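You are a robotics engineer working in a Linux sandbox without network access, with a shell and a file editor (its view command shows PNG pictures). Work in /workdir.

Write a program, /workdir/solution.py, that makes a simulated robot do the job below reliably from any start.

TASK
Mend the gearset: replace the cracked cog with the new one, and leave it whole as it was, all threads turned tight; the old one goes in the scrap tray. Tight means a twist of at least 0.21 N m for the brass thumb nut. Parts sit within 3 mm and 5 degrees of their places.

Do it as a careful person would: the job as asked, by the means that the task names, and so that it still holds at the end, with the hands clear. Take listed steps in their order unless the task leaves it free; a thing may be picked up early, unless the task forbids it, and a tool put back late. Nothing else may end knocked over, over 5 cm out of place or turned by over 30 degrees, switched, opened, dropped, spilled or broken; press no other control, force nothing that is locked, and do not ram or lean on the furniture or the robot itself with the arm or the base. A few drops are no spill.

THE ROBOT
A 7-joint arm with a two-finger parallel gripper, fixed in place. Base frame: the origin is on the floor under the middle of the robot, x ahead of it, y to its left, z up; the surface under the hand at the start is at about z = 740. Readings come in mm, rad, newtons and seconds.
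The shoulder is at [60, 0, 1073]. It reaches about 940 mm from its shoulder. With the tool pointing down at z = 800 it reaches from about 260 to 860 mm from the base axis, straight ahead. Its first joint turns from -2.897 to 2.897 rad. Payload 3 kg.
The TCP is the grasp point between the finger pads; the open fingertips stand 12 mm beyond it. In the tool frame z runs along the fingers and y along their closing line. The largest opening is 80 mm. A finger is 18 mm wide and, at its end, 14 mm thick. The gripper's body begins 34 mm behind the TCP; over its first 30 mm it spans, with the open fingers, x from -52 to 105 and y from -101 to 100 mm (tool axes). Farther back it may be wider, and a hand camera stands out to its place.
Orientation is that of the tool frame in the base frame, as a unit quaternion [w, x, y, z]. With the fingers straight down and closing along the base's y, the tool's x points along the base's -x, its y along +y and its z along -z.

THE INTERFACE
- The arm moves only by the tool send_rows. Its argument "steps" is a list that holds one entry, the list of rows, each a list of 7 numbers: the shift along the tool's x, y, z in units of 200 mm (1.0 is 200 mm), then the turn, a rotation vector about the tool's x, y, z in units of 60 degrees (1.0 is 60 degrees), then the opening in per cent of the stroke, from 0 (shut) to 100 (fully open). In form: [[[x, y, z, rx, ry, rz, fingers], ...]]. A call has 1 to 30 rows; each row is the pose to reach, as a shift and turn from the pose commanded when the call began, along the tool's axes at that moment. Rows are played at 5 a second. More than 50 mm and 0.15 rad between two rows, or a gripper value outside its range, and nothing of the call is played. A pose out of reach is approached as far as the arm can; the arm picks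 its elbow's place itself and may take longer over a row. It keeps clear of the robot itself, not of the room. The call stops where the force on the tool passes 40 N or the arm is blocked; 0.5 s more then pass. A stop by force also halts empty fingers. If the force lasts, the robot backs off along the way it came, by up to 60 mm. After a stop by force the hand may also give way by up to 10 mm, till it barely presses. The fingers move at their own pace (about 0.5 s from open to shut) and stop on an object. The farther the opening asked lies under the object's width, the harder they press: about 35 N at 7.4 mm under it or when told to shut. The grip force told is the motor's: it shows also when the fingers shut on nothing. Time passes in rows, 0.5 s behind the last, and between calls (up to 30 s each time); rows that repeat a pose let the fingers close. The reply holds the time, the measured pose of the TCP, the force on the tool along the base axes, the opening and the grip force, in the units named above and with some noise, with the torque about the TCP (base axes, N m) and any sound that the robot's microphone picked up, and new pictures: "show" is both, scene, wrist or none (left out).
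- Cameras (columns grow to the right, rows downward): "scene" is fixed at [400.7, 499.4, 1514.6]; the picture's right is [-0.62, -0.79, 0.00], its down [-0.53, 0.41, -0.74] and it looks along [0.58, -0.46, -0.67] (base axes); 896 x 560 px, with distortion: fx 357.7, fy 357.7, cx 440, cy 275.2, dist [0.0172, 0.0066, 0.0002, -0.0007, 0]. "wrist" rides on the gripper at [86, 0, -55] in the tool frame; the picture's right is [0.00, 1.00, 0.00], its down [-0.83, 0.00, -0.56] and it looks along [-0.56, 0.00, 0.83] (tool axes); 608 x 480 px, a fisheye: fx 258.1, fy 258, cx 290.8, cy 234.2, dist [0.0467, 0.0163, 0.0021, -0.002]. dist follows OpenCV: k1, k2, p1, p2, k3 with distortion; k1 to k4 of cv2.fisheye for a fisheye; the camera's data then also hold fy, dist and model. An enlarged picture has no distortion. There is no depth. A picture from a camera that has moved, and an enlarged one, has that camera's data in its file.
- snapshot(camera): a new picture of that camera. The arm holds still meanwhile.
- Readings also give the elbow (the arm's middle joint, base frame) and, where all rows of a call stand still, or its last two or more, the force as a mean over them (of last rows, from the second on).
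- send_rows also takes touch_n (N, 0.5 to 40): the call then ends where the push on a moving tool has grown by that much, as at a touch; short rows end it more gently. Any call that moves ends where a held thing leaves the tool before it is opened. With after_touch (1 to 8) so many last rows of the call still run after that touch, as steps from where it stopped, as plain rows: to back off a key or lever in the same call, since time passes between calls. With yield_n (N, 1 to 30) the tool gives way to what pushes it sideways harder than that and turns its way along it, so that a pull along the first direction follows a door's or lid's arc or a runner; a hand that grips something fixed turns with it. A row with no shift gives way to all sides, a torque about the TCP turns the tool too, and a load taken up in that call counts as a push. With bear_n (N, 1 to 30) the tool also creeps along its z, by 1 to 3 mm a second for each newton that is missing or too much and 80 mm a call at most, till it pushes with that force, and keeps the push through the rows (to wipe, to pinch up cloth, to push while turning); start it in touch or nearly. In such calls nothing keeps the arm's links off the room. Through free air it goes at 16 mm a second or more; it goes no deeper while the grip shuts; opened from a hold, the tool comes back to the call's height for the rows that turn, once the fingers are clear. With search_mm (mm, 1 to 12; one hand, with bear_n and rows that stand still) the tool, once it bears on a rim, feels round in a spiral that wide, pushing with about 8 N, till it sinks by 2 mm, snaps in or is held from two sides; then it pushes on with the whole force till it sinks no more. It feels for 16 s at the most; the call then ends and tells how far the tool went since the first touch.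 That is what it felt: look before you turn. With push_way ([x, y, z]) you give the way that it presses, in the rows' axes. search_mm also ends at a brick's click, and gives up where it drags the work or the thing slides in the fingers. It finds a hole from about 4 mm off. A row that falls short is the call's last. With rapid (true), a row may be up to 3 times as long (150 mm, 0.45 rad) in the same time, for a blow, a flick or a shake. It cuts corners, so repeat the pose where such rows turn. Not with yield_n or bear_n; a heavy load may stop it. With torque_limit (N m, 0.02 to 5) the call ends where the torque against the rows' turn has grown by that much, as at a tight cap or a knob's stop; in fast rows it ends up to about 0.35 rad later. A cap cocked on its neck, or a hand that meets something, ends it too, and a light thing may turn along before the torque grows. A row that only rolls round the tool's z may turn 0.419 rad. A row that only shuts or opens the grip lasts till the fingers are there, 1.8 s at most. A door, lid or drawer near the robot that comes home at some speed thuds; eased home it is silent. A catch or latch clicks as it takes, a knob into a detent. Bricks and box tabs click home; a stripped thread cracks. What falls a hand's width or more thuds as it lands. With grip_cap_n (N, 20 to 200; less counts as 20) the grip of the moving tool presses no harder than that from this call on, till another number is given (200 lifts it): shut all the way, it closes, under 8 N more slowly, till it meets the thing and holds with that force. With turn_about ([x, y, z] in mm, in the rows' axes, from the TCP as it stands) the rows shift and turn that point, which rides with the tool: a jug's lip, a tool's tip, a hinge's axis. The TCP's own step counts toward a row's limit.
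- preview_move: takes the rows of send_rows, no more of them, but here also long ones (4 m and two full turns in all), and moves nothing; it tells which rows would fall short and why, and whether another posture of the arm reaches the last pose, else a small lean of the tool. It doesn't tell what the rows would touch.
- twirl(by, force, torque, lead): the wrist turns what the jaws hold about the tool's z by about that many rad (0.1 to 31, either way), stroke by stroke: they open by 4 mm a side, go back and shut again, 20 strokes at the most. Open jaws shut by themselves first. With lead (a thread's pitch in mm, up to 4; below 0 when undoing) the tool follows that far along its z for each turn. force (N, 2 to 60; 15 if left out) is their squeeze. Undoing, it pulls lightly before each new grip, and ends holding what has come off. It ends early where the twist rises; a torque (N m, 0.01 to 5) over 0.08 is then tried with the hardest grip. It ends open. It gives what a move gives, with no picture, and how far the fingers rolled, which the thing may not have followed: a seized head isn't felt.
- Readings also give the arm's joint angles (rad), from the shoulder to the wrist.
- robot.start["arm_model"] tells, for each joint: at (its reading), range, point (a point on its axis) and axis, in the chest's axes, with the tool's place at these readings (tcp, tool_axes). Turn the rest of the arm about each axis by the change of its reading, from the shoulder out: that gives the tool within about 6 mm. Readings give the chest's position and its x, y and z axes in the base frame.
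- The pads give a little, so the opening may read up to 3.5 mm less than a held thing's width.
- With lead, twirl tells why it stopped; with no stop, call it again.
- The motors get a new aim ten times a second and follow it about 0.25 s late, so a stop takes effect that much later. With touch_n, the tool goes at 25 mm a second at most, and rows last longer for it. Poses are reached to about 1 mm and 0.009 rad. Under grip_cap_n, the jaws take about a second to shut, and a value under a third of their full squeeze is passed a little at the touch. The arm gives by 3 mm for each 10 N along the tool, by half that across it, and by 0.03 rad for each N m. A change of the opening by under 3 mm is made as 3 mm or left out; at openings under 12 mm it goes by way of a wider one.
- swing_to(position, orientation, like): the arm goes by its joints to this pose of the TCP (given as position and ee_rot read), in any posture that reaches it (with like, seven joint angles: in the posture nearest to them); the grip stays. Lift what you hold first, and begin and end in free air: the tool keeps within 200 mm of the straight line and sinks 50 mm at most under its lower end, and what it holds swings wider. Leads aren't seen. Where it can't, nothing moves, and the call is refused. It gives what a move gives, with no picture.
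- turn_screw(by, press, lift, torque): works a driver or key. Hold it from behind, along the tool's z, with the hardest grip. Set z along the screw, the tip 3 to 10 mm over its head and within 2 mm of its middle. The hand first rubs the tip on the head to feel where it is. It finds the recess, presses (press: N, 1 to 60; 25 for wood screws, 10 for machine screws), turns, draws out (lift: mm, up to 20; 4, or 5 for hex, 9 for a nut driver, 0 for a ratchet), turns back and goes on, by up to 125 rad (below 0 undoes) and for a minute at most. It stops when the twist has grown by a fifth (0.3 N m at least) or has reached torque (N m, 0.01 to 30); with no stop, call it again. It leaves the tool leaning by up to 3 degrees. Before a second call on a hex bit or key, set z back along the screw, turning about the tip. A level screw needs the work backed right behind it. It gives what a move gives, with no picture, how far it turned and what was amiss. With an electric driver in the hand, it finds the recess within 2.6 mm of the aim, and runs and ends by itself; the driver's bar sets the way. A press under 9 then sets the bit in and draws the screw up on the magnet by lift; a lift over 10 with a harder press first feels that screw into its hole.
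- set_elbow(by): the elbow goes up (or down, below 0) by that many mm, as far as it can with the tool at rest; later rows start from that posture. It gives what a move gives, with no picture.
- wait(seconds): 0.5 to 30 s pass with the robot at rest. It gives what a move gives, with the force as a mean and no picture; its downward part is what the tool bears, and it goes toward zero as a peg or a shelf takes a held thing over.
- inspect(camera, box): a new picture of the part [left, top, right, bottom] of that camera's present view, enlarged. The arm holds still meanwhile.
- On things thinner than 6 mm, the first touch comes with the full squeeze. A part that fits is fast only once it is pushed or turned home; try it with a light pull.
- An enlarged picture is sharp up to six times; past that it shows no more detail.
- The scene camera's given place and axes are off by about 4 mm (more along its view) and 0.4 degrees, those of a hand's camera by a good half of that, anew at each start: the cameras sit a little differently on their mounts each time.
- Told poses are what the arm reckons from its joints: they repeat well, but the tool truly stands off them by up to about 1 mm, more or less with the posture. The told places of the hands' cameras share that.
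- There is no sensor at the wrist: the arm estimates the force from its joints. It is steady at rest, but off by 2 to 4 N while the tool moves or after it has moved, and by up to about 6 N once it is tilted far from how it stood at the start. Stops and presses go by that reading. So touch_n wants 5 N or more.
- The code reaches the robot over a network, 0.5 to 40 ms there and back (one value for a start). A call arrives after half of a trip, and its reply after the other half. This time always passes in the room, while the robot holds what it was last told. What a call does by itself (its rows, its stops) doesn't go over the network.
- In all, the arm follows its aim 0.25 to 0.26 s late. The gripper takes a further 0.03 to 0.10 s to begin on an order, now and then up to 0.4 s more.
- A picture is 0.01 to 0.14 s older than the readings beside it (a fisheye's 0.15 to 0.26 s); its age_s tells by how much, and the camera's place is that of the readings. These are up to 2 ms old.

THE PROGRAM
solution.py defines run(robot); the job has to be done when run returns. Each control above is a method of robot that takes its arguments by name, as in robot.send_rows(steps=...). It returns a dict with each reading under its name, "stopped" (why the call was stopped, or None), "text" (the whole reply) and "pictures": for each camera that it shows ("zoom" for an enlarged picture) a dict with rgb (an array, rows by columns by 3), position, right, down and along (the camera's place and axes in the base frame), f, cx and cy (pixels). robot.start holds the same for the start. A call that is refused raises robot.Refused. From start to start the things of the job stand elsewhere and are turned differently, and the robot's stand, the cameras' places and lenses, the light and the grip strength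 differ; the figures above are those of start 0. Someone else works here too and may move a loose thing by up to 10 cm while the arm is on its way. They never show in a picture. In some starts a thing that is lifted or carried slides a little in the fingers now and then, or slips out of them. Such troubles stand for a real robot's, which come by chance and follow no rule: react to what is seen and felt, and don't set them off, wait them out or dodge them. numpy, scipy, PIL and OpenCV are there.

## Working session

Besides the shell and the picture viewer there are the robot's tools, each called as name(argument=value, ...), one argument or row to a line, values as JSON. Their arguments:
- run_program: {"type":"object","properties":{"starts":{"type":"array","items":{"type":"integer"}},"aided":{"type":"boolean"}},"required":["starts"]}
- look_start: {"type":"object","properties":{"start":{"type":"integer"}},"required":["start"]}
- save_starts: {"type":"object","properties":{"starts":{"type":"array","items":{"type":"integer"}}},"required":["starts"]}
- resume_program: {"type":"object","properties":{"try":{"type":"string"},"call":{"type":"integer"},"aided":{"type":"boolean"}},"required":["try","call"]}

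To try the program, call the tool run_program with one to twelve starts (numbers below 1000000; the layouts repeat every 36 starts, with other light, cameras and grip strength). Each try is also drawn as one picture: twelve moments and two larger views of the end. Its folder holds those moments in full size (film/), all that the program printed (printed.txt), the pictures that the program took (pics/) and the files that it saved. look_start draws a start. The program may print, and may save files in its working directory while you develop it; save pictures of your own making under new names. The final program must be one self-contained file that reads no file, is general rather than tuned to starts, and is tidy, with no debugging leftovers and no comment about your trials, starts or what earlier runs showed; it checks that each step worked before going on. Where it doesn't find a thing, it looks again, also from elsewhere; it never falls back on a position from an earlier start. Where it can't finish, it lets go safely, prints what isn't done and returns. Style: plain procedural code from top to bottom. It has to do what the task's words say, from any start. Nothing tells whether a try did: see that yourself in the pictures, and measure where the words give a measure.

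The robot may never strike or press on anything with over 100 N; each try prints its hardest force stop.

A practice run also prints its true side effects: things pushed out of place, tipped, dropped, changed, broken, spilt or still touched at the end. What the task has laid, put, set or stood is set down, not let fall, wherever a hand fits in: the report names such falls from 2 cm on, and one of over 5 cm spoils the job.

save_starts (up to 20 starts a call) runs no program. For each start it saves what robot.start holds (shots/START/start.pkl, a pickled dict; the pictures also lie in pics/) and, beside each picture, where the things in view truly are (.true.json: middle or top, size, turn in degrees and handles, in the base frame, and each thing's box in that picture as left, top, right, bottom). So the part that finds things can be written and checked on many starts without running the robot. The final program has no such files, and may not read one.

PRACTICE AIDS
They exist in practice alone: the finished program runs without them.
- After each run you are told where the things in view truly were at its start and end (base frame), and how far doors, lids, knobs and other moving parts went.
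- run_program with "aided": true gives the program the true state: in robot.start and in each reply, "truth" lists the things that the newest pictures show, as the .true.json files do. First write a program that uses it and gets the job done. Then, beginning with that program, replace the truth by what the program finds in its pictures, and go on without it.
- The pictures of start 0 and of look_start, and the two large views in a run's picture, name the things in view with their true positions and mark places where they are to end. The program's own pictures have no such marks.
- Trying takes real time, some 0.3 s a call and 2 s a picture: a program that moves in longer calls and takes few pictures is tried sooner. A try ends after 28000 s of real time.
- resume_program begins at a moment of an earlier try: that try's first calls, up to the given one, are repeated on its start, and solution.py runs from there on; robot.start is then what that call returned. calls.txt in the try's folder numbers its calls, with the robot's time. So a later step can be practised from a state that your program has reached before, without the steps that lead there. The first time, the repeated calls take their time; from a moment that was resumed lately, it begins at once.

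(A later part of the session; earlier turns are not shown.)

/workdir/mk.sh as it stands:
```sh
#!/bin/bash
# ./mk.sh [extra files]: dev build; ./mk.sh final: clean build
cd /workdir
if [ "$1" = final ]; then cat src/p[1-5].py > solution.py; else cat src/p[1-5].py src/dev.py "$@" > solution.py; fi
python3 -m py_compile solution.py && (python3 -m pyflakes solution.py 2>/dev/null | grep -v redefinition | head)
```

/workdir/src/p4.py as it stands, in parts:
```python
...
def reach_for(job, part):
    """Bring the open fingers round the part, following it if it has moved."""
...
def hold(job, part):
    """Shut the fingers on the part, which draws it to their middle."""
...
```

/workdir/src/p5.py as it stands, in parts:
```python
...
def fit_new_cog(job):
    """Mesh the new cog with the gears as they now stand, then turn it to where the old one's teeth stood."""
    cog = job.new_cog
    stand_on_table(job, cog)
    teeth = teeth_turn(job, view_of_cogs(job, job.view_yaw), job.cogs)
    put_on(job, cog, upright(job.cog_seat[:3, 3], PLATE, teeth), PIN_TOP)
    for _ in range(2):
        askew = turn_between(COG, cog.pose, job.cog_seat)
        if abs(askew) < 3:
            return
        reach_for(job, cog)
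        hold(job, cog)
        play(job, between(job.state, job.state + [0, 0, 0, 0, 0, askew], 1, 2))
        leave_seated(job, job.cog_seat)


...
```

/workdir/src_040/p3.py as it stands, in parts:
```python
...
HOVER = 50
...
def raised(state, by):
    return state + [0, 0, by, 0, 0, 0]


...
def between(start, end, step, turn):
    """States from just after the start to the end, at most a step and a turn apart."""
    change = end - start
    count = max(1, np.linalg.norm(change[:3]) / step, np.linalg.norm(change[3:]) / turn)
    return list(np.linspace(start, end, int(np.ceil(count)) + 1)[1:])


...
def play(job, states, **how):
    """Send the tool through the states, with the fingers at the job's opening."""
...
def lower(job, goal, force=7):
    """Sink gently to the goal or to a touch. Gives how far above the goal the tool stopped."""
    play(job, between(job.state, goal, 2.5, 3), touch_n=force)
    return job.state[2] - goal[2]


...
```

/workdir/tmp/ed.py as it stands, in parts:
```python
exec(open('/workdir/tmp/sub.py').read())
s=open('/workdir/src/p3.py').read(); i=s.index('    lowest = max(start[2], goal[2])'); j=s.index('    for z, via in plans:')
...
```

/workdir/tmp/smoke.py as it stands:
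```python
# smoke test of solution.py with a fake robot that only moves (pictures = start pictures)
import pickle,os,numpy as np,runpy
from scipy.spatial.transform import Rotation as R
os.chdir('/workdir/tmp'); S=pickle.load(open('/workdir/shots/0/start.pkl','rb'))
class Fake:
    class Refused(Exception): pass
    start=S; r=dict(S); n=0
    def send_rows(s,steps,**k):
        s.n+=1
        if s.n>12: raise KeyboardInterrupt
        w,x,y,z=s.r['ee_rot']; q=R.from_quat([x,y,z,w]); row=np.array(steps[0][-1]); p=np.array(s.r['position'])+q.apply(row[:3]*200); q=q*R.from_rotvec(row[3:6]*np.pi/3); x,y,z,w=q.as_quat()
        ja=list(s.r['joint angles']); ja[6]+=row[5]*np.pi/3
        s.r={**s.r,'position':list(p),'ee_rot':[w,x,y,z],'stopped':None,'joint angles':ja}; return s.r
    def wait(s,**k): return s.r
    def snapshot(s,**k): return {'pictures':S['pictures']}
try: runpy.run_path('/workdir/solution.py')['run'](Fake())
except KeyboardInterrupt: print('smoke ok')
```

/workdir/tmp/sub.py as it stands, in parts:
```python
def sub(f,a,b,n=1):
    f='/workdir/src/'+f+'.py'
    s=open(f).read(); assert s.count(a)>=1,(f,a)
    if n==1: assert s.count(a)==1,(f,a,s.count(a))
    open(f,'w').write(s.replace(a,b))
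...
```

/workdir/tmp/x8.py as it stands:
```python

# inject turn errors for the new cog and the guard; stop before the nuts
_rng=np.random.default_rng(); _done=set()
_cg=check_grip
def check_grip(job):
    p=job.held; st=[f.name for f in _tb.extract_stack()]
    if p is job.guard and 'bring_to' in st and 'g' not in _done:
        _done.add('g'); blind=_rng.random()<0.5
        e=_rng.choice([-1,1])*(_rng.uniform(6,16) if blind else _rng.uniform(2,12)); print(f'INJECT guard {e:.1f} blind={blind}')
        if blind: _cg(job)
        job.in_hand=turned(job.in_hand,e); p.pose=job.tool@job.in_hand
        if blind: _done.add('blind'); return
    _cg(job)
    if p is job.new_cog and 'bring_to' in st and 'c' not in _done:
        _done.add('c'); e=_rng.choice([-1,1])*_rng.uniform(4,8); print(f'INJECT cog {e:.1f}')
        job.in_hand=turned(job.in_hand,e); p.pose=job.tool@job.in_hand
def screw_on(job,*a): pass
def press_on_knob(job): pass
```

```bash
cd /workdir && for s in 343 224 361; do echo == $s; k=$(grep -n "INJECT cog" runs/043_start$s/log.txt | cut -d: -f1); e=$(awk -v k=$k 'NR>k && /GUARD/{print NR; exit}' runs/043_start$s/log.txt); sed -n "$((k+1)),$((e-3))p" runs/043_start$s/log.txt | grep -v snapshot | sed 's/F \[[^]]*\]//; s/q\[.*arm[-0-9\/]*//; s/stopped in row.*/STOP/; s/tilt0\/0//; s/  */ /g' | cut -c1-130; done
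```

```text
== 343
#133 t639 put_on>bring_to 2 [456.3 591.7 820.3 0. -0.2 202.1] Mz0.02 w22.7 g41 
#134 t642 bring_to>lower 16 {'touch_n': 7} [455.8 591.4 800.5 -0.1 -0.1 201.6] Mz0.25 w22.7 g41 STOP
#135 t646 put_on>work_down 20 {'bear_n': 7} [456.2 591.5 784.2 0. -0. 201.5] Mz0.05 w22.7 g41 
#136 t647 work_down>lower 2 {'touch_n': 8} [456.2 591.5 784.2 0. -0. 201.5] Mz0.06 w22.7 g41 
#137 t649 let_go>set_fingers 1 [456. 591.5 784.1 -0.1 0.1 201.6] Mz0.08 w37.8 
#138 t650 leave_seated>let_go 3 [456.3 591.3 828.3 -0. 0.1 201.6] Mz-0.08 w37.8 
#139 t651 leave_seated>let_go 1 [456. 591.6 833.9 -0.1 0.1 201.6] Mz-0.18 w37.8 
 fit COG x1 [456.1 591.4 753.5] yaw-13.0 a=0.98 0.6s err[-0.9 -0.6 -0.5] dyaw10.0 tilt0
#142 t654 reach_for>travel 4 [456.1 591.6 833.9 -0.1 0.1 197.1] Mz-0.14 w37.8 
#143 t655 fit_new_cog>reach_for 2 [456.1 591.2 814. -0. 0.2 197.2] Mz-0.13 w37.8 
#144 t658 reach_for>lower 13 {'touch_n': 7} [456.2 591.8 783.8 -0.1 0.1 196.7] Mz-0.08 w37.8 
#145 t659 hold>set_fingers 1 [456.1 591.6 783.9 -0.2 -0.4 196.7] Mz-0.12 w22.7 g41 
#146 t660 fit_new_cog 5 [456. 591.5 783.8 -0.1 -0. 204.8] Mz-0.07 w22.7 g41 
#147 t661 let_go>set_fingers 1 [455.9 591.6 783.8 -0.1 -0. 204.8] Mz-0.07 w37.8 
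#148 t662 leave_seated>let_go 3 [456. 591.8 833.6 0.1 -0.3 204.8] Mz-0.19 w37.8 
 fit COG x1 [456.1 591.4 753.6] yaw-9.1 a=0.98 0.4s err[-0.9 0.4 -0.4] dyaw9.9 tilt0
#151 t666 reach_for>travel 4 [456.4 590.6 834.2 0.2 0. 201.3] Mz-0.01 w37.8 
#152 t666 fit_new_cog>reach_for 2 [455.9 591.3 814.2 0.2 0. 200.7] Mz0.07 w37.8 
#153 t670 reach_for>lower 13 {'touch_n': 7} [456.5 592. 783.6 -0.3 0.2 200.7] Mz0.09 w37.8 
#154 t670 hold>set_fingers 1 [456.8 591.8 783.8 -0.4 -0.3 200.7] Mz0.05 w22.7 g41 
#155 t672 fit_new_cog 3 [456.7 591.6 783.7 -0.4 0. 205.3] Mz0.13 w22.7 g41 
#156 t673 let_go>set_fingers 1 [456.6 591.7 783.7 -0.4 0. 205.3] Mz0.12 w37.8 
#157 t674 leave_seated>let_go 3 [456.2 591.1 834.3 -0.4 0. 205.3] Mz-0.26 w37.8 
 fit COG x1 [456.1 591.3 753.8] yaw-7.8 a=0.98 0.6s err[ 0.1 0.3 -0.2] dyaw-9.8 tilt0
== 224
#137 t573 put_on>bring_to 2 [639.5 362.8 820.7 0. -0.4 70.3] Mz0.16 w22.8 g43 
#138 t576 bring_to>lower 16 {'touch_n': 7} [639.7 363.1 799.9 -0.2 0.1 70.3] Mz0.17 w22.8 g44 STOP
#139 t581 put_on>work_down 20 {'bear_n': 7} [639.9 363.2 783.7 -0. -0.2 70. ] Mz0.09 w22.8 g44 
#140 t582 work_down>lower 2 {'touch_n': 8} [640. 363.2 783.7 -0.2 -0.1 70.3] Mz0.12 w22.8 g44 
#141 t583 let_go>set_fingers 1 [639.8 363.1 783.4 -0.2 -0.1 70.2] Mz0.12 w37.7 
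#142 t584 leave_seated>let_go 3 [639. 362.5 827.5 -0.2 -0.1 70.3] Mz0.11 w37.7 
#143 t584 leave_seated>let_go 1 [640.5 363.3 833.1 -0.2 -0.1 70.2] Mz0.01 w37.7 
 fit COG x1 [639.6 362.8 753.6] yaw-13.8 a=0.98 0.5s err[ 0.6 -0.2 -0.4] dyaw-9.8 tilt0
#146 t588 reach_for>travel 4 [639.1 362. 834.3 0.1 0.3 66.2] Mz0.04 w37.7 
#147 t588 fit_new_cog>reach_for 2 [639.4 362.9 813.9 -0.2 -0.1 66.2] Mz0.07 w37.7 
#148 t592 reach_for>lower 12 {'touch_n': 7} [639.5 363.4 784.6 0.3 -0.3 66.2] Mz0.03 w37.7 
#149 t592 hold>set_fingers 1 [639.5 363.3 784.3 0.3 -0.4 66.2] Mz0.00 w22.8 g44 
#150 t594 fit_new_cog 5 [639.7 363.3 784.3 0.4 -0.3 75. ] Mz-0.01 w22.8 g44 
#151 t595 let_go>set_fingers 1 [639.7 363.3 784.3 0.4 -0.3 75. ] Mz-0.02 w37.7 
#152 t596 leave_seated>let_go 3 [639.4 363.5 834.1 0.3 -0.2 75. ] Mz-0.08 w37.7 
 fit COG x1 [639.5 362.8 753.8] yaw-10.3 a=0.98 0.6s err[ 0.5 -0.2 -0.2] dyaw9.7 tilt0
#155 t599 reach_for>travel 4 [639.7 362.5 834. -0. -0.2 69.6] Mz-0.01 w37.7 
#156 t600 fit_new_cog>reach_for 2 [639.2 362.7 813.2 0.1 0.3 69.8] Mz0.00 w37.7 
#157 t603 reach_for>lower 12 {'touch_n': 7} [639.5 362.5 785.1 -0.2 -0.1 69.6] Mz0.19 w37.7 
#158 t604 hold>set_fingers 1 [639.5 362.4 784.9 -0.2 -0.1 69.6] Mz0.18 w22.8 g44 
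#159 t605 fit_new_cog 3 [639.6 362.3 784.9 -0.1 -0.1 74.8] Mz0.13 w22.8 g44 
#160 t606 let_go>set_fingers 1 [639.6 362.3 784.9 -0.1 -0.1 74.8] Mz0.13 w37.7 
#161 t607 leave_seated>let_go 3 [639.1 362.1 834.5 -0.1 -0.1 74.8] Mz0.11 w37.7 
 fit COG x1 [639.4 362.8 753.8] yaw-8.0 a=0.99 0.7s err[ 0.4 -0.2 -0.2] dyaw10.0 tilt0
== 361
#164 t661 put_on>bring_to 3 [642.2 145.7 819.8 -0.2 -0.1 168.1] Mz-0.03 w22.8 g35 
#165 t663 bring_to>lower 16 {'touch_n': 7} [641. 145.8 800.3 -0.2 -0.1 168.1] Mz0.11 w22.8 g35 STOP
#166 t668 put_on>work_down 20 {'bear_n': 7} [640.9 145.3 785.6 0.1 -0.2 167.9] Mz-0.04 w22.8 g35 
#167 t669 work_down>lower 2 {'touch_n': 8} [641.1 145.1 783.9 0.1 -0.2 167.9] Mz-0.01 w22.8 g34 
#168 t670 let_go>set_fingers 1 [641. 145.1 783.9 0.1 -0.2 167.9] Mz0.01 w37.8 
#169 t671 leave_seated>let_go 3 [641.3 144.6 830.9 0.1 -0.2 167.9] Mz-0.11 w37.8 
#170 t672 leave_seated>let_go 1 [640.6 145.1 833.9 0.1 -0.2 167.9] Mz-0.12 w37.8 
 fit COG x1 [640.5 145.4 753.3] yaw-7.2 a=0.98 0.5s err[-0.5 0.4 -0.7] dyaw7.8 tilt0
```

```bash
cd /workdir && cat > tmp/e.py <<'EOF'
exec(open('/workdir/tmp/sub.py').read())
sub('p5','''        reach_for(job, cog)
        hold(job, cog)
        play(job, between(job.state, job.state + [0, 0, 0, 0, 0, askew], 1, 2))
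''','''        lower(job, raised(job.state, -HOVER))
        hold(job, cog)
        play(job, between(job.state, job.state + [0, 0, 0, 0, 0, askew], 1, 2))
''')
sub('p5','if abs(askew) < 3:','if abs(askew) < 2.5:')
EOF
python3 tmp/e.py; ./mk.sh tmp/x8.py && python3 tmp/smoke.py; sed -n '/^def leave_seated/,/^def screw_on/p' src/p5.py
```

```text
smoke ok
def leave_seated(job, where):
    part = job.held
    let_go(job, where)
    if not is_seated(job, part, where):
        raise Trouble(f"the {part.name} is not down on its seat")


def put_on(job, part, where, first_contact):
    """Fit the cog or the guard."""
    fetch(job, part)
    work_down(job, bring_to(job, where, first_contact), 2.5)
    leave_seated(job, where)


def fit_new_cog(job):
    """Mesh the new cog with the gears as they now stand, then turn it to where the old one's teeth stood."""
    cog = job.new_cog
    stand_on_table(job, cog)
    teeth = teeth_turn(job, view_of_cogs(job, job.view_yaw), job.cogs)
    put_on(job, cog, upright(job.cog_seat[:3, 3], PLATE, teeth), PIN_TOP)
    for _ in range(2):
        askew = turn_between(COG, cog.pose, job.cog_seat)
        if abs(askew) < 2.5:
            return
        lower(job, raised(job.state, -HOVER))
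        hold(job, cog)
        play(job, between(job.state, job.state + [0, 0, 0, 0, 0, askew], 1, 2))
        leave_seated(job, job.cog_seat)


def screw_on(job, nut, stud):
```

run_program(
  starts=[340,343,224,309],
  aided=true,
)

```text
start 340: the program ran to its end; ended at 806 s after 251 calls; force stops 0; side effects: none; picture: runs/044_start340/film.png
truly, at the start (base frame, mm): ring gear middle [295.0, 665.0, 762.0], turned -180.0 degrees; sun gear middle [295.0, 665.0, 792.0], turned -180.0 degrees; cog middle [561.0, 549.0, 756.0], turned 18.0 degrees; cog middle [257.0, 643.0, 770.0], turned -150.0 degrees; cog middle [333.0, 643.0, 770.0], turned -30.0 degrees; clear guard middle [295.0, 665.0, 801.0], turned -180.0 degrees; brass thumb nut middle [399.0, 665.0, 803.0], turned -180.0 degrees; brass thumb nut middle [191.0, 665.0, 803.0], turned -180.0 degrees; red hand knob middle [295.0, 665.0, 823.0], turned -180.0 degrees; cracked cog middle [295.0, 709.0, 770.0], turned 90.0 degrees; scrap tray top [65.0, 637.0, 744.0], turned -148.0 degrees; scrap tray middle [65.0, 637.0, 755.0], turned -148.0 degrees
truly, at the end (base frame, mm): ring gear middle [295.0, 665.0, 762.0], turned -180.0 degrees; sun gear middle [295.0, 665.0, 792.0], turned 177.0 degrees; cog middle [295.0, 709.0, 770.0], turned 51.0 degrees; cog middle [256.0, 643.0, 770.0], turned -150.0 degrees; cog middle [333.0, 643.0, 770.0], turned -30.0 degrees; clear guard middle [295.0, 665.0, 801.0], turned -180.0 degrees; brass thumb nut middle [79.0, 785.0, 748.0], turned -75.0 degrees; brass thumb nut middle [-41.0, 745.0, 748.0], turned 98.0 degrees; red hand knob middle [-105.0, 672.0, 748.0], turned -136.0 degrees; cracked cog middle [66.0, 637.0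, 760.0], turned 59.0 degrees; scrap tray top [65.0, 638.0, 744.0], turned -148.0 degrees; leaflet middle [286.0, 436.0, 873.0], turned -179.0 degrees; scrap tray middle [65.0, 638.0, 755.0], turned -148.0 degrees
INJECT cog -7.6
INJECT guard 8.2 blind=True
Again: the guard is not down on its seat.
The gearset is mended and the cracked cog is in the scrap tray.
calls 251 sim 806.3

start 343: the program ran to its end; ended at 648 s after 161 calls; force stops 0; side effects: none; picture: runs/044_start343/film.png
truly, at the start (base frame, mm): ring gear middle [488.0, 622.0, 762.0], turned -45.0 degrees; sun gear middle [488.0, 622.0, 792.0], turned -45.0 degrees; cog middle [401.0, 386.0, 756.0], turned 126.0 degrees; cog middle [530.0, 611.0, 770.0], turned -15.0 degrees; cog middle [477.0, 665.0, 770.0], turned 105.0 degrees; clear guard middle [488.0, 622.0, 801.0], turned -45.0 degrees; brass thumb nut middle [414.0, 696.0, 803.0], turned -45.0 degrees; brass thumb nut middle [561.0, 549.0, 803.0], turned -45.0 degrees; red hand knob middle [488.0, 622.0, 823.0], turned -45.0 degrees; cracked cog middle [457.0, 591.0, 770.0], turned -135.0 degrees; scrap tray top [771.0, 384.0, 744.0], turned -78.0 degrees
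truly, at the end (base frame, mm): ring gear middle [488.0, 622.0, 762.0], turned -45.0 degrees; sun gear middle [488.0, 623.0, 792.0], turned -47.0 degrees; cog middle [457.0, 591.0, 770.0], turned 106.0 degrees; cog middle [530.0, 611.0, 770.0], turned -15.0 degrees; cog middle [477.0, 665.0, 770.0], turned 106.0 degrees; clear guard middle [488.0, 623.0, 801.0], turned -45.0 degrees; brass thumb nut middle [256.0, 685.0, 748.0], turned -140.0 degrees; brass thumb nut middle [510.0, 374.0, 748.0], turned 158.0 degrees; red hand knob middle [596.0, 414.0, 748.0], turned -22.0 degrees; cracked cog middle [767.0, 369.0, 760.0], turned -168.0 degrees; scrap tray top [771.0, 384.0, 744.0], turned -78.0 degrees; leaflet middle [649.0, 801.0, 873.0], turned -44.0 degrees
INJECT cog -6.5
INJECT guard 4.9 blind=False
The gearset is mended and the cracked cog is in the scrap tray.
calls 161 sim 647.9

start 224: the program ran to its end; ended at 930 s after 300 calls; force stops 0; side effects: none; picture: runs/044_start224/film.png
truly, at the start (base frame, mm): ring gear middle [608.0, 332.0, 762.0], turned 135.0 degrees; sun gear middle [608.0, 332.0, 792.0], turned 135.0 degrees; cog middle [831.0, 193.0, 756.0], turned -45.0 degrees; cog middle [566.0, 344.0, 770.0], turned 165.0 degrees; cog middle [619.0, 290.0, 770.0], turned -75.0 degrees; clear guard middle [608.0, 332.0, 801.0], turned 135.0 degrees; brass thumb nut middle [682.0, 259.0, 803.0], turned 135.0 degrees; brass thumb nut middle [535.0, 406.0, 803.0], turned 135.0 degrees; red hand knob middle [608.0, 332.0, 823.0], turned 135.0 degrees; cracked cog middle [639.0, 363.0, 770.0], turned 45.0 degrees; scrap tray top [287.0, 429.0, 744.0], turned 98.0 degrees; scrap tray middle [287.0, 429.0, 755.0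], turned 98.0 degrees; leaflet middle [455.0, 134.0, 873.0], turned 137.0 degrees
truly, at the end (base frame, mm): ring gear middle [609.0, 332.0, 762.0], turned 135.0 degrees; sun gear middle [608.0, 332.0, 792.0], turned 135.0 degrees; cog middle [639.0, 364.0, 770.0], turned -115.0 degrees; cog middle [566.0, 344.0, 770.0], turned 165.0 degrees; cog middle [620.0, 290.0, 770.0], turned -76.0 degrees; clear guard middle [608.0, 332.0, 801.0], turned 136.0 degrees; brass thumb nut middle [766.0, 26.0, 748.0], turned 177.0 degrees; brass thumb nut middle [180.0, 560.0, 748.0], turned -74.0 degrees; red hand knob middle [732.0, 129.0, 748.0], turned 86.0 degrees; cracked cog middle [283.0, 429.0, 760.0], turned 122.0 degrees; scrap tray top [287.0, 429.0, 744.0], turned 98.0 degrees; leaflet middle [455.0, 134.0, 873.0], turned 137.0 degrees
Again: the nut left the fingers.
Again: the fingers did not get hold of the nut.
INJECT cog 4.8
INJECT guard 9.4 blind=True
Again: the guard is not down on its seat.
The gearset is mended and the cracked cog is in the scrap tray.
calls 300 sim 929.9

start 309: the program ran to its end; ended at 763 s after 251 calls; force stops 0; side effects: none; picture: runs/044_start309/film.png
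truly, at the start (base frame, mm): ring gear middle [735.0, 195.0, 762.0], turned -90.0 degrees; sun gear middle [735.0, 195.0, 792.0], turned -90.0 degrees; cog middle [591.0, 371.0, 756.0], turned -41.0 degrees; cog middle [757.0, 157.0, 770.0], turned -60.0 degrees; cog middle [757.0, 233.0, 770.0], turned 60.0 degrees; clear guard middle [735.0, 195.0, 801.0], turned -90.0 degrees; brass thumb nut middle [735.0, 299.0, 803.0], turned -90.0 degrees; brass thumb nut middle [735.0, 91.0, 803.0], turned -90.0 degrees; red hand knob middle [735.0, 195.0, 823.0], turned -90.0 degrees; cracked cog middle [691.0, 195.0, 770.0], turned 180.0 degrees; scrap tray top [879.0, -108.0, 744.0], turned -64.0 degrees
truly, at the end (base frame, mm): ring gear middle [734.0, 194.0, 762.0], turned -91.0 degrees; sun gear middle [735.0, 195.0, 792.0], turned -89.0 degrees; cog middle [691.0, 195.0, 770.0], turned -99.0 degrees; cog middle [757.0, 156.0, 770.0], turned -64.0 degrees; cog middle [757.0, 233.0, 770.0], turned 58.0 degrees; clear guard middle [736.0, 195.0, 801.0], turned -90.0 degrees; brass thumb nut middle [687.0, 419.0, 748.0], turned 12.0 degrees; brass thumb nut middle [615.0, -14.0, 748.0], turned -18.0 degrees; red hand knob middle [711.0, -37.0, 748.0], turned -62.0 degrees; cracked cog middle [864.0, -99.0, 760.0], turned 162.0 degrees; scrap tray top [879.0, -108.0, 744.0], turned -64.0 degrees; leaflet middle [963.0, 231.0, 873.0], turned -85.0 degrees
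INJECT cog -5.6
Again: the new cog does not go down to its seat.
INJECT guard 14.8 blind=True
Again: the guard is not down on its seat.
The gearset is mended and the cracked cog is in the scrap tray.
calls 251 sim 762.6
```

```bash
cd /workdir && ./mk.sh final && python3 tmp/smoke.py; awk 'length>120' solution.py; grep -n -i -E "truth|log\.txt|open\(|INJECT" solution.py; rm -rf src_045; cp -r src src_045; cp solution.py tmp/final_045.py; wc -l solution.py
```

```text
smoke ok
1619 solution.py
```

run_program(
  starts=[410,413,416,419,422,425,428,431,434,437,440,443],
  aided=false,
)

```text
start 410: the program ran to its end; ended at 977 s after 241 calls; force stops 0; side effects: none; picture: runs/045_start410/film.png
truly, at the start (base frame, mm): ring gear middle [453.0, 587.0, 762.0], turned -45.0 degrees; sun gear middle [453.0, 587.0, 792.0], turned -45.0 degrees; cog middle [271.0, 767.0, 756.0], turned -47.0 degrees; cog middle [495.0, 576.0, 770.0], turned -15.0 degrees; cog middle [441.0, 629.0, 770.0], turned 105.0 degrees; clear guard middle [453.0, 587.0, 801.0], turned -45.0 degrees; brass thumb nut middle [379.0, 660.0, 803.0], turned -45.0 degrees; brass thumb nut middle [526.0, 513.0, 803.0], turned -45.0 degrees; red hand knob middle [453.0, 587.0, 823.0], turned -45.0 degrees; cracked cog middle [421.0, 556.0, 770.0], turned -135.0 degrees; scrap tray top [720.0, 413.0, 744.0], turned -23.0 degrees
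truly, at the end (base frame, mm): ring gear middle [453.0, 587.0, 762.0], turned -45.0 degrees; sun gear middle [453.0, 587.0, 792.0], turned -45.0 degrees; cog middle [422.0, 555.0, 770.0], turned -75.0 degrees; cog middle [495.0, 576.0, 770.0], turned -15.0 degrees; cog middle [441.0, 629.0, 770.0], turned 105.0 degrees; clear guard middle [453.0, 586.0, 801.0], turned -45.0 degrees; brass thumb nut middle [379.0, 660.0, 803.0], turned 18.0 degrees; brass thumb nut middle [526.0, 513.0, 803.0], turned -8.0 degrees; red hand knob middle [453.0, 587.0, 823.0], turned -44.0 degrees; cracked cog middle [722.0, 411.0, 760.0], turned -148.0 degrees; scrap tray top [720.0, 413.0, 744.0], turned -23.0 degrees; leaflet middle [544.0, 798.0, 873.0], turned -45.0 degrees
The gearset is mended and the cracked cog is in the scrap tray.

start 413: the program ran to its end; ended at 1044 s after 254 calls; force stops 0; side effects: none; picture: runs/045_start413/film.png
truly, at the start (base frame, mm): ring gear middle [382.0, 658.0, 762.0], turned -45.0 degrees; sun gear middle [382.0, 658.0, 792.0], turned -45.0 degrees; cog middle [69.0, 846.0, 756.0], turned 95.0 degrees; cog middle [424.0, 646.0, 770.0], turned -15.0 degrees; cog middle [370.0, 700.0, 770.0], turned 105.0 degrees; clear guard middle [382.0, 658.0, 801.0], turned -45.0 degrees; brass thumb nut middle [308.0, 731.0, 803.0], turned -45.0 degrees; brass thumb nut middle [455.0, 584.0, 803.0], turned -45.0 degrees; red hand knob middle [382.0, 658.0, 823.0], turned -45.0 degrees; cracked cog middle [351.0, 626.0, 770.0], turned -135.0 degrees; scrap tray top [666.0, 508.0, 744.0], turned -73.0 degrees
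truly, at the end (base frame, mm): ring gear middle [382.0, 658.0, 762.0], turned -45.0 degrees; sun gear middle [382.0, 658.0, 792.0], turned -45.0 degrees; cog middle [351.0, 627.0, 770.0], turned 64.0 degrees; cog middle [424.0, 646.0, 770.0], turned -15.0 degrees; cog middle [370.0, 700.0, 770.0], turned 105.0 degrees; clear guard middle [382.0, 658.0, 801.0], turned -45.0 degrees; brass thumb nut middle [308.0, 731.0, 803.0], turned -7.0 degrees; brass thumb nut middle [455.0, 584.0, 803.0], turned 50.0 degrees; red hand knob middle [382.0, 658.0, 823.0], turned -45.0 degrees; cracked cog middle [666.0, 508.0, 760.0], turned 150.0 degrees; scrap tray top [666.0, 508.0, 744.0], turned -73.0 degrees; leaflet middle [518.0, 849.0, 873.0], turned -50.0 degrees
The gearset is mended and the cracked cog is in the scrap tray.

start 416: the program ran to its end; ended at 1020 s after 238 calls; force stops 0; side effects: none; picture: runs/045_start416/film.png
truly, at the start (base frame, mm): ring gear middle [635.0, 245.0, 762.0], turned -90.0 degrees; sun gear middle [635.0, 245.0, 792.0], turned -90.0 degrees; cog middle [554.0, 479.0, 756.0], turned 178.0 degrees; cog middle [657.0, 207.0, 770.0], turned -60.0 degrees; cog middle [657.0, 283.0, 770.0], turned 60.0 degrees; clear guard middle [635.0, 245.0, 801.0], turned -90.0 degrees; brass thumb nut middle [635.0, 349.0, 803.0], turned -90.0 degrees; brass thumb nut middle [635.0, 141.0, 803.0], turned -90.0 degrees; red hand knob middle [635.0, 245.0, 823.0], turned -90.0 degrees; cracked cog middle [591.0, 245.0, 770.0], turned -180.0 degrees; scrap tray top [661.0, -16.0, 744.0], turned -112.0 degrees; scrap tray middle [661.0, -16.0, 755.0], turned -112.0 degrees
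truly, at the end (base frame, mm): ring gear middle [635.0, 245.0, 762.0], turned -90.0 degrees; sun gear middle [635.0, 245.0, 792.0], turned -90.0 degrees; cog middle [591.0, 245.0, 770.0], turned 161.0 degrees; cog middle [657.0, 207.0, 770.0], turned -60.0 degrees; cog middle [657.0, 283.0, 770.0], turned 60.0 degrees; clear guard middle [636.0, 244.0, 801.0], turned -90.0 degrees; brass thumb nut middle [635.0, 349.0, 803.0], turned -146.0 degrees; brass thumb nut middle [635.0, 141.0, 803.0], turned -56.0 degrees; red hand knob middle [635.0, 245.0, 823.0], turned -89.0 degrees; cracked cog middle [661.0, -17.0, 760.0], turned 114.0 degrees; scrap tray top [661.0, -16.0, 744.0], turned -112.0 degrees; leaflet middle [856.0, 213.0, 873.0], turned -93.0 degrees; scrap tray middle [661.0, -16.0, 755.0], turned -112.0 degrees
The gearset is mended and the cracked cog is in the scrap tray.

start 419: the program ran to its end; ended at 1007 s after 236 calls; force stops 0; side effects: none; picture: runs/045_start419/film.png
truly, at the start (base frame, mm): ring gear middle [635.0, 245.0, 762.0], turned -90.0 degrees; sun gear middle [635.0, 245.0, 792.0], turned -90.0 degrees; cog middle [471.0, 390.0, 756.0], turned 62.0 degrees; cog middle [657.0, 207.0, 770.0], turned -60.0 degrees; cog middle [657.0, 283.0, 770.0], turned 60.0 degrees; clear guard middle [635.0, 245.0, 801.0], turned -90.0 degrees; brass thumb nut middle [635.0, 349.0, 803.0], turned -90.0 degrees; brass thumb nut middle [635.0, 141.0, 803.0], turned -90.0 degrees; red hand knob middle [635.0, 245.0, 823.0], turned -90.0 degrees; cracked cog middle [591.0, 245.0, 770.0], turned -180.0 degrees; scrap tray top [772.0, -46.0, 744.0], turned -89.0 degrees
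truly, at the end (base frame, mm): ring gear middle [635.0, 245.0, 762.0], turned -90.0 degrees; sun gear middle [635.0, 245.0, 792.0], turned -90.0 degrees; cog middle [591.0, 245.0, 770.0], turned 41.0 degrees; cog middle [657.0, 207.0, 770.0], turned -60.0 degrees; cog middle [657.0, 283.0, 770.0], turned 60.0 degrees; clear guard middle [635.0, 245.0, 801.0], turned -90.0 degrees; brass thumb nut middle [635.0, 349.0, 803.0], turned -175.0 degrees; brass thumb nut middle [635.0, 141.0, 803.0], turned -21.0 degrees; red hand knob middle [635.0, 245.0, 823.0], turned -90.0 degrees; cracked cog middle [772.0, -46.0, 760.0], turned 171.0 degrees; scrap tray top [772.0, -46.0, 744.0], turned -89.0 degrees; leaflet middle [868.0, 259.0, 873.0], turned -90.0 degrees
The gearset is mended and the cracked cog is in the scrap tray.

start 422: the program ran to its end; ended at 1054 s after 260 calls; force stops 0; side effects: none; picture: runs/045_start422/film.png
truly, at the start (base frame, mm): ring gear middle [382.0, 658.0, 762.0], turned -45.0 degrees; sun gear middle [382.0, 658.0, 792.0], turned -45.0 degrees; cog middle [145.0, 823.0, 756.0], turned -105.0 degrees; cog middle [424.0, 646.0, 770.0], turned -15.0 degrees; cog middle [370.0, 700.0, 770.0], turned 105.0 degrees; clear guard middle [382.0, 658.0, 801.0], turned -45.0 degrees; brass thumb nut middle [308.0, 731.0, 803.0], turned -45.0 degrees; brass thumb nut middle [455.0, 584.0, 803.0], turned -45.0 degrees; red hand knob middle [382.0, 658.0, 823.0], turned -45.0 degrees; cracked cog middle [351.0, 627.0, 770.0], turned -135.0 degrees; scrap tray top [653.0, 431.0, 744.0], turned -29.0 degrees; scrap tray middle [653.0, 431.0, 755.0], turned -29.0 degrees
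truly, at the end (base frame, mm): ring gear middle [381.0, 658.0, 762.0], turned -45.0 degrees; sun gear middle [382.0, 658.0, 792.0], turned -44.0 degrees; cog middle [350.0, 627.0, 770.0], turned -115.0 degrees; cog middle [424.0, 646.0, 770.0], turned -15.0 degrees; cog middle [370.0, 700.0, 770.0], turned 105.0 degrees; clear guard middle [382.0, 658.0, 801.0], turned -45.0 degrees; brass thumb nut middle [308.0, 731.0, 803.0], turned -19.0 degrees; brass thumb nut middle [455.0, 584.0, 803.0], turned 18.0 degrees; red hand knob middle [382.0, 658.0, 823.0], turned -46.0 degrees; cracked cog middle [653.0, 432.0, 760.0], turned 83.0 degrees; scrap tray top [653.0, 431.0, 744.0], turned -29.0 degrees; leaflet middle [513.0, 869.0, 873.0], turned -47.0 degrees
The gearset is mended and the cracked cog is in the scrap tray.

start 425: the program ran to its end; ended at 1089 s after 245 calls; force stops 0; side effects: none; picture: runs/045_start425/film.png
truly, at the start (base frame, mm): ring gear middle [635.0, 95.0, 762.0], turned -90.0 degrees; sun gear middle [635.0, 95.0, 792.0], turned -90.0 degrees; cog middle [552.0, 301.0, 756.0], turned -12.0 degrees; cog middle [657.0, 57.0, 770.0], turned -60.0 degrees; cog middle [657.0, 133.0, 770.0], turned 60.0 degrees; clear guard middle [635.0, 95.0, 801.0], turned -90.0 degrees; brass thumb nut middle [635.0, 199.0, 803.0], turned -90.0 degrees; brass thumb nut middle [635.0, -9.0, 803.0], turned -90.0 degrees; red hand knob middle [635.0, 95.0, 823.0], turned -90.0 degrees; cracked cog middle [591.0, 95.0, 770.0], turned -180.0 degrees; scrap tray top [676.0, -250.0, 744.0], turned -86.0 degrees
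truly, at the end (base frame, mm): ring gear middle [635.0, 95.0, 762.0], turned -90.0 degrees; sun gear middle [635.0, 95.0, 792.0], turned -90.0 degrees; cog middle [591.0, 95.0, 770.0], turned -39.0 degrees; cog middle [657.0, 57.0, 770.0], turned -60.0 degrees; cog middle [657.0, 133.0, 770.0], turned 60.0 degrees; clear guard middle [635.0, 94.0, 801.0], turned -90.0 degrees; brass thumb nut middle [635.0, 199.0, 803.0], turned -87.0 degrees; brass thumb nut middle [635.0, -9.0, 803.0], turned -56.0 degrees; red hand knob middle [635.0, 95.0, 823.0], turned -89.0 degrees; cracked cog middle [677.0, -250.0, 760.0], turned 143.0 degrees; scrap tray top [676.0, -250.0, 744.0], turned -86.0 degrees; leaflet middle [874.0, 117.0, 873.0], turned -87.0 degrees
The gearset is mended and the cracked cog is in the scrap tray.

start 428: the program ran to its end; ended at 986 s after 233 calls; force stops 0; side effects: none; picture: runs/045_start428/film.png
truly, at the start (base frame, mm): ring gear middle [685.0, 145.0, 762.0], turned -90.0 degrees; sun gear middle [685.0, 145.0, 792.0], turned -90.0 degrees; cog middle [636.0, 433.0, 756.0], turned 31.0 degrees; cog middle [707.0, 107.0, 770.0], turned -60.0 degrees; cog middle [707.0, 183.0, 770.0], turned 60.0 degrees; clear guard middle [685.0, 145.0, 801.0], turned -90.0 degrees; brass thumb nut middle [685.0, 249.0, 803.0], turned -90.0 degrees; brass thumb nut middle [685.0, 41.0, 803.0], turned -90.0 degrees; red hand knob middle [685.0, 145.0, 823.0], turned -90.0 degrees; cracked cog middle [641.0, 145.0, 770.0], turned -180.0 degrees; scrap tray top [629.0, -75.0, 744.0], turned -75.0 degrees; scrap tray middle [629.0, -75.0, 755.0], turned -75.0 degrees
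truly, at the end (base frame, mm): ring gear middle [685.0, 145.0, 762.0], turned -90.0 degrees; sun gear middle [685.0, 145.0, 792.0], turned -89.0 degrees; cog middle [641.0, 145.0, 770.0], turned 20.0 degrees; cog middle [707.0, 107.0, 770.0], turned -60.0 degrees; cog middle [707.0, 183.0, 770.0], turned 60.0 degrees; clear guard middle [685.0, 146.0, 801.0], turned -89.0 degrees; brass thumb nut middle [685.0, 249.0, 803.0], turned 119.0 degrees; brass thumb nut middle [685.0, 41.0, 803.0], turned -30.0 degrees; red hand knob middle [685.0, 145.0, 823.0], turned -89.0 degrees; cracked cog middle [629.0, -75.0, 760.0], turned 147.0 degrees; scrap tray top [629.0, -75.0, 744.0], turned -75.0 degrees; leaflet middle [933.0, 95.0, 873.0], turned -89.0 degrees; scrap tray middle [629.0, -75.0, 755.0], turned -75.0 degrees
The gearset is mended and the cracked cog is in the scrap tray.

start 431: the program ran to its end; ended at 1154 s after 312 calls; force stops 0; side effects: none; picture: runs/045_start431/film.png
truly, at the start (base frame, mm): ring gear middle [685.0, 195.0, 762.0], turned -90.0 degrees; sun gear middle [685.0, 195.0, 792.0], turned -90.0 degrees; cog middle [448.0, 352.0, 756.0], turned -68.0 degrees; cog middle [707.0, 157.0, 770.0], turned -60.0 degrees; cog middle [707.0, 233.0, 770.0], turned 60.0 degrees; clear guard middle [685.0, 195.0, 801.0], turned -90.0 degrees; brass thumb nut middle [685.0, 299.0, 803.0], turned -90.0 degrees; brass thumb nut middle [685.0, 91.0, 803.0], turned -90.0 degrees; red hand knob middle [685.0, 195.0, 823.0], turned -90.0 degrees; cracked cog middle [641.0, 195.0, 770.0], turned 180.0 degrees; scrap tray top [769.0, -144.0, 744.0], turned -114.0 degrees
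truly, at the end (base frame, mm): ring gear middle [685.0, 195.0, 762.0], turned -90.0 degrees; sun gear middle [685.0, 195.0, 792.0], turned -90.0 degrees; cog middle [641.0, 195.0, 770.0], turned -79.0 degrees; cog middle [707.0, 157.0, 770.0], turned -60.0 degrees; cog middle [707.0, 233.0, 770.0], turned 60.0 degrees; clear guard middle [685.0, 194.0, 801.0], turned -90.0 degrees; brass thumb nut middle [685.0, 299.0, 803.0], turned 39.0 degrees; brass thumb nut middle [685.0, 91.0, 803.0], turned -55.0 degrees; red hand knob middle [685.0, 195.0, 823.0], turned -90.0 degrees; cracked cog middle [769.0, -144.0, 760.0], turned 113.0 degrees; scrap tray top [769.0, -144.0, 744.0], turned -114.0 degrees; leaflet middle [927.0, 182.0, 873.0], turned -90.0 degrees
Again: the nut left the fingers.
The gearset is mended and the cracked cog is in the scrap tray.

start 434: the program ran to its end; ended at 1010 s after 235 calls; force stops 0; side effects: none; picture: runs/045_start434/film.png
truly, at the start (base frame, mm): ring gear middle [685.0, 245.0, 762.0], turned -90.0 degrees; sun gear middle [685.0, 245.0, 792.0], turned -90.0 degrees; cog middle [524.0, 408.0, 756.0], turned -149.0 degrees; cog middle [707.0, 207.0, 770.0], turned -60.0 degrees; cog middle [707.0, 283.0, 770.0], turned 60.0 degrees; clear guard middle [685.0, 245.0, 801.0], turned -90.0 degrees; brass thumb nut middle [685.0, 349.0, 803.0], turned -90.0 degrees; brass thumb nut middle [685.0, 141.0, 803.0], turned -90.0 degrees; red hand knob middle [685.0, 245.0, 823.0], turned -90.0 degrees; cracked cog middle [641.0, 245.0, 770.0], turned 180.0 degrees; scrap tray top [741.0, 10.0, 744.0], turned -84.0 degrees; scrap tray middle [741.0, 10.0, 755.0], turned -84.0 degrees
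truly, at the end (base frame, mm): ring gear middle [684.0, 245.0, 762.0], turned -91.0 degrees; sun gear middle [685.0, 245.0, 792.0], turned -89.0 degrees; cog middle [641.0, 245.0, 770.0], turned -161.0 degrees; cog middle [707.0, 207.0, 770.0], turned -61.0 degrees; cog middle [707.0, 283.0, 770.0], turned 60.0 degrees; clear guard middle [685.0, 246.0, 801.0], turned -90.0 degrees; brass thumb nut middle [685.0, 349.0, 803.0], turned -53.0 degrees; brass thumb nut middle [685.0, 141.0, 803.0], turned -177.0 degrees; red hand knob middle [685.0, 245.0, 823.0], turned -90.0 degrees; cracked cog middle [742.0, 10.0, 760.0], turned 141.0 degrees; scrap tray top [741.0, 10.0, 744.0], turned -84.0 degrees; leaflet middle [920.0, 244.0, 873.0], turned -91.0 degrees; scrap tray middle [741.0, 10.0, 755.0], turned -84.0 degrees
The gearset is mended and the cracked cog is in the scrap tray.

start 437: the program ran to its end; ended at 1065 s after 277 calls; force stops 0; side effects: none; picture: runs/045_start437/film.png
truly, at the start (base frame, mm): ring gear middle [417.0, 622.0, 762.0], turned -45.0 degrees; sun gear middle [417.0, 622.0, 792.0], turned -45.0 degrees; cog middle [150.0, 731.0, 756.0], turned 68.0 degrees; cog middle [460.0, 611.0, 770.0], turned -15.0 degrees; cog middle [406.0, 665.0, 770.0], turned 105.0 degrees; clear guard middle [417.0, 622.0, 801.0], turned -45.0 degrees; brass thumb nut middle [344.0, 696.0, 803.0], turned -45.0 degrees; brass thumb nut middle [491.0, 549.0, 803.0], turned -45.0 degrees; red hand knob middle [417.0, 622.0, 823.0], turned -45.0 degrees; cracked cog middle [386.0, 591.0, 770.0], turned -135.0 degrees; scrap tray top [554.0, 441.0, 744.0], turned -69.0 degrees
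truly, at the end (base frame, mm): ring gear middle [417.0, 621.0, 762.0], turned -45.0 degrees; sun gear middle [417.0, 622.0, 792.0], turned -46.0 degrees; cog middle [386.0, 591.0, 770.0], turned 46.0 degrees; cog middle [459.0, 611.0, 770.0], turned -16.0 degrees; cog middle [406.0, 665.0, 770.0], turned 107.0 degrees; clear guard middle [417.0, 623.0, 801.0], turned -45.0 degrees; brass thumb nut middle [344.0, 696.0, 803.0], turned 170.0 degrees; brass thumb nut middle [491.0, 549.0, 803.0], turned -3.0 degrees; red hand knob middle [417.0, 622.0, 823.0], turned -46.0 degrees; cracked cog middle [554.0, 440.0, 760.0], turned -133.0 degrees; scrap tray top [554.0, 441.0, 744.0], turned -69.0 degrees; leaflet middle [590.0, 790.0, 873.0], turned -45.0 degrees; scrap tray middle [554.0, 441.0, 755.0], turned -69.0 degrees
Again: the knob left the fingers.
Again: the guard left the fingers.
The gearset is mended and the cracked cog is in the scrap tray.

start 440: the program ran to its end; ended at 1017 s after 259 calls; force stops 0; side effects: none; picture: runs/045_start440/film.png
truly, at the start (base frame, mm): ring gear middle [608.0, 332.0, 762.0], turned 135.0 degrees; sun gear middle [608.0, 332.0, 792.0], turned 135.0 degrees; cog middle [831.0, 193.0, 756.0], turned -45.0 degrees; cog middle [566.0, 344.0, 770.0], turned 165.0 degrees; cog middle [619.0, 290.0, 770.0], turned -75.0 degrees; clear guard middle [608.0, 332.0, 801.0], turned 135.0 degrees; brass thumb nut middle [682.0, 259.0, 803.0], turned 135.0 degrees; brass thumb nut middle [535.0, 406.0, 803.0], turned 135.0 degrees; red hand knob middle [608.0, 332.0, 823.0], turned 135.0 degrees; cracked cog middle [639.0, 363.0, 770.0], turned 45.0 degrees; scrap tray top [287.0, 429.0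, 744.0], turned 98.0 degrees; leaflet middle [455.0, 134.0, 873.0], turned 137.0 degrees
truly, at the end (base frame, mm): ring gear middle [609.0, 332.0, 762.0], turned 134.0 degrees; sun gear middle [609.0, 332.0, 793.0], turned 137.0 degrees; cog middle [640.0, 363.0, 770.0], turned -56.0 degrees; cog middle [566.0, 343.0, 770.0], turned 162.0 degrees; cog middle [620.0, 290.0, 770.0], turned -76.0 degrees; clear guard middle [609.0, 332.0, 801.0], turned 135.0 degrees; brass thumb nut middle [682.0, 259.0, 803.0], turned -102.0 degrees; brass thumb nut middle [535.0, 406.0, 803.0], turned 80.0 degrees; red hand knob middle [609.0, 332.0, 823.0], turned 134.0 degrees; cracked cog middle [284.0, 426.0, 760.0], turned 110.0 degrees; scrap tray top [287.0, 429.0, 744.0], turned 98.0 degrees; leaflet middle [455.0, 134.0, 873.0], turned 137.0 degrees
The gearset is mended and the cracked cog is in the scrap tray.

start 443: the program ran to its end; ended at 1036 s after 251 calls; force stops 0; side effects: none; picture: runs/045_start443/film.png
truly, at the start (base frame, mm): ring gear middle [685.0, 195.0, 762.0], turned -90.0 degrees; sun gear middle [685.0, 195.0, 792.0], turned -90.0 degrees; cog middle [509.0, 288.0, 756.0], turned 179.0 degrees; cog middle [707.0, 157.0, 770.0], turned -60.0 degrees; cog middle [707.0, 233.0, 770.0], turned 60.0 degrees; clear guard middle [685.0, 195.0, 801.0], turned -90.0 degrees; brass thumb nut middle [685.0, 299.0, 803.0], turned -90.0 degrees; brass thumb nut middle [685.0, 91.0, 803.0], turned -90.0 degrees; red hand knob middle [685.0, 195.0, 823.0], turned -90.0 degrees; cracked cog middle [641.0, 195.0, 770.0], turned 180.0 degrees; scrap tray top [676.0, -65.0, 744.0], turned -64.0 degrees; scrap tray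 middle [676.0, -65.0, 755.0], turned -64.0 degrees
truly, at the end (base frame, mm): ring gear middle [685.0, 195.0, 762.0], turned -90.0 degrees; sun gear middle [685.0, 195.0, 792.0], turned -90.0 degrees; cog middle [641.0, 195.0, 770.0], turned 161.0 degrees; cog middle [707.0, 157.0, 770.0], turned -60.0 degrees; cog middle [707.0, 233.0, 770.0], turned 60.0 degrees; clear guard middle [685.0, 194.0, 801.0], turned -90.0 degrees; brass thumb nut middle [685.0, 299.0, 803.0], turned 3.0 degrees; brass thumb nut middle [685.0, 91.0, 803.0], turned -112.0 degrees; red hand knob middle [685.0, 195.0, 823.0], turned -90.0 degrees; cracked cog middle [677.0, -66.0, 760.0], turned 164.0 degrees; scrap tray top [676.0, -65.0, 744.0], turned -64.0 degrees; leaflet middle [898.0, 284.0, 873.0], turned -92.0 degrees; scrap tray middle [676.0, -65.0, 755.0], turned -64.0 degrees
Again: the nut left the fingers.
The gearset is mended and the cracked cog is in the scrap tray.
```

```bash
cd /workdir && cmp solution.py tmp/final_045.py && echo same && wc -l solution.py && python3 -m py_compile solution.py && echo ok && ls runs | tail -15 && grep -nE "open\(|truth|imwrite|pickle|\.save\(" solution.py | head
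```

```text
same
1619 solution.py
ok
044_start309
044_start340
044_start343
045_start410
045_start413
045_start416
045_start419
045_start422
045_start425
045_start428
045_start431
045_start434
045_start437
045_start440
045_start443
```

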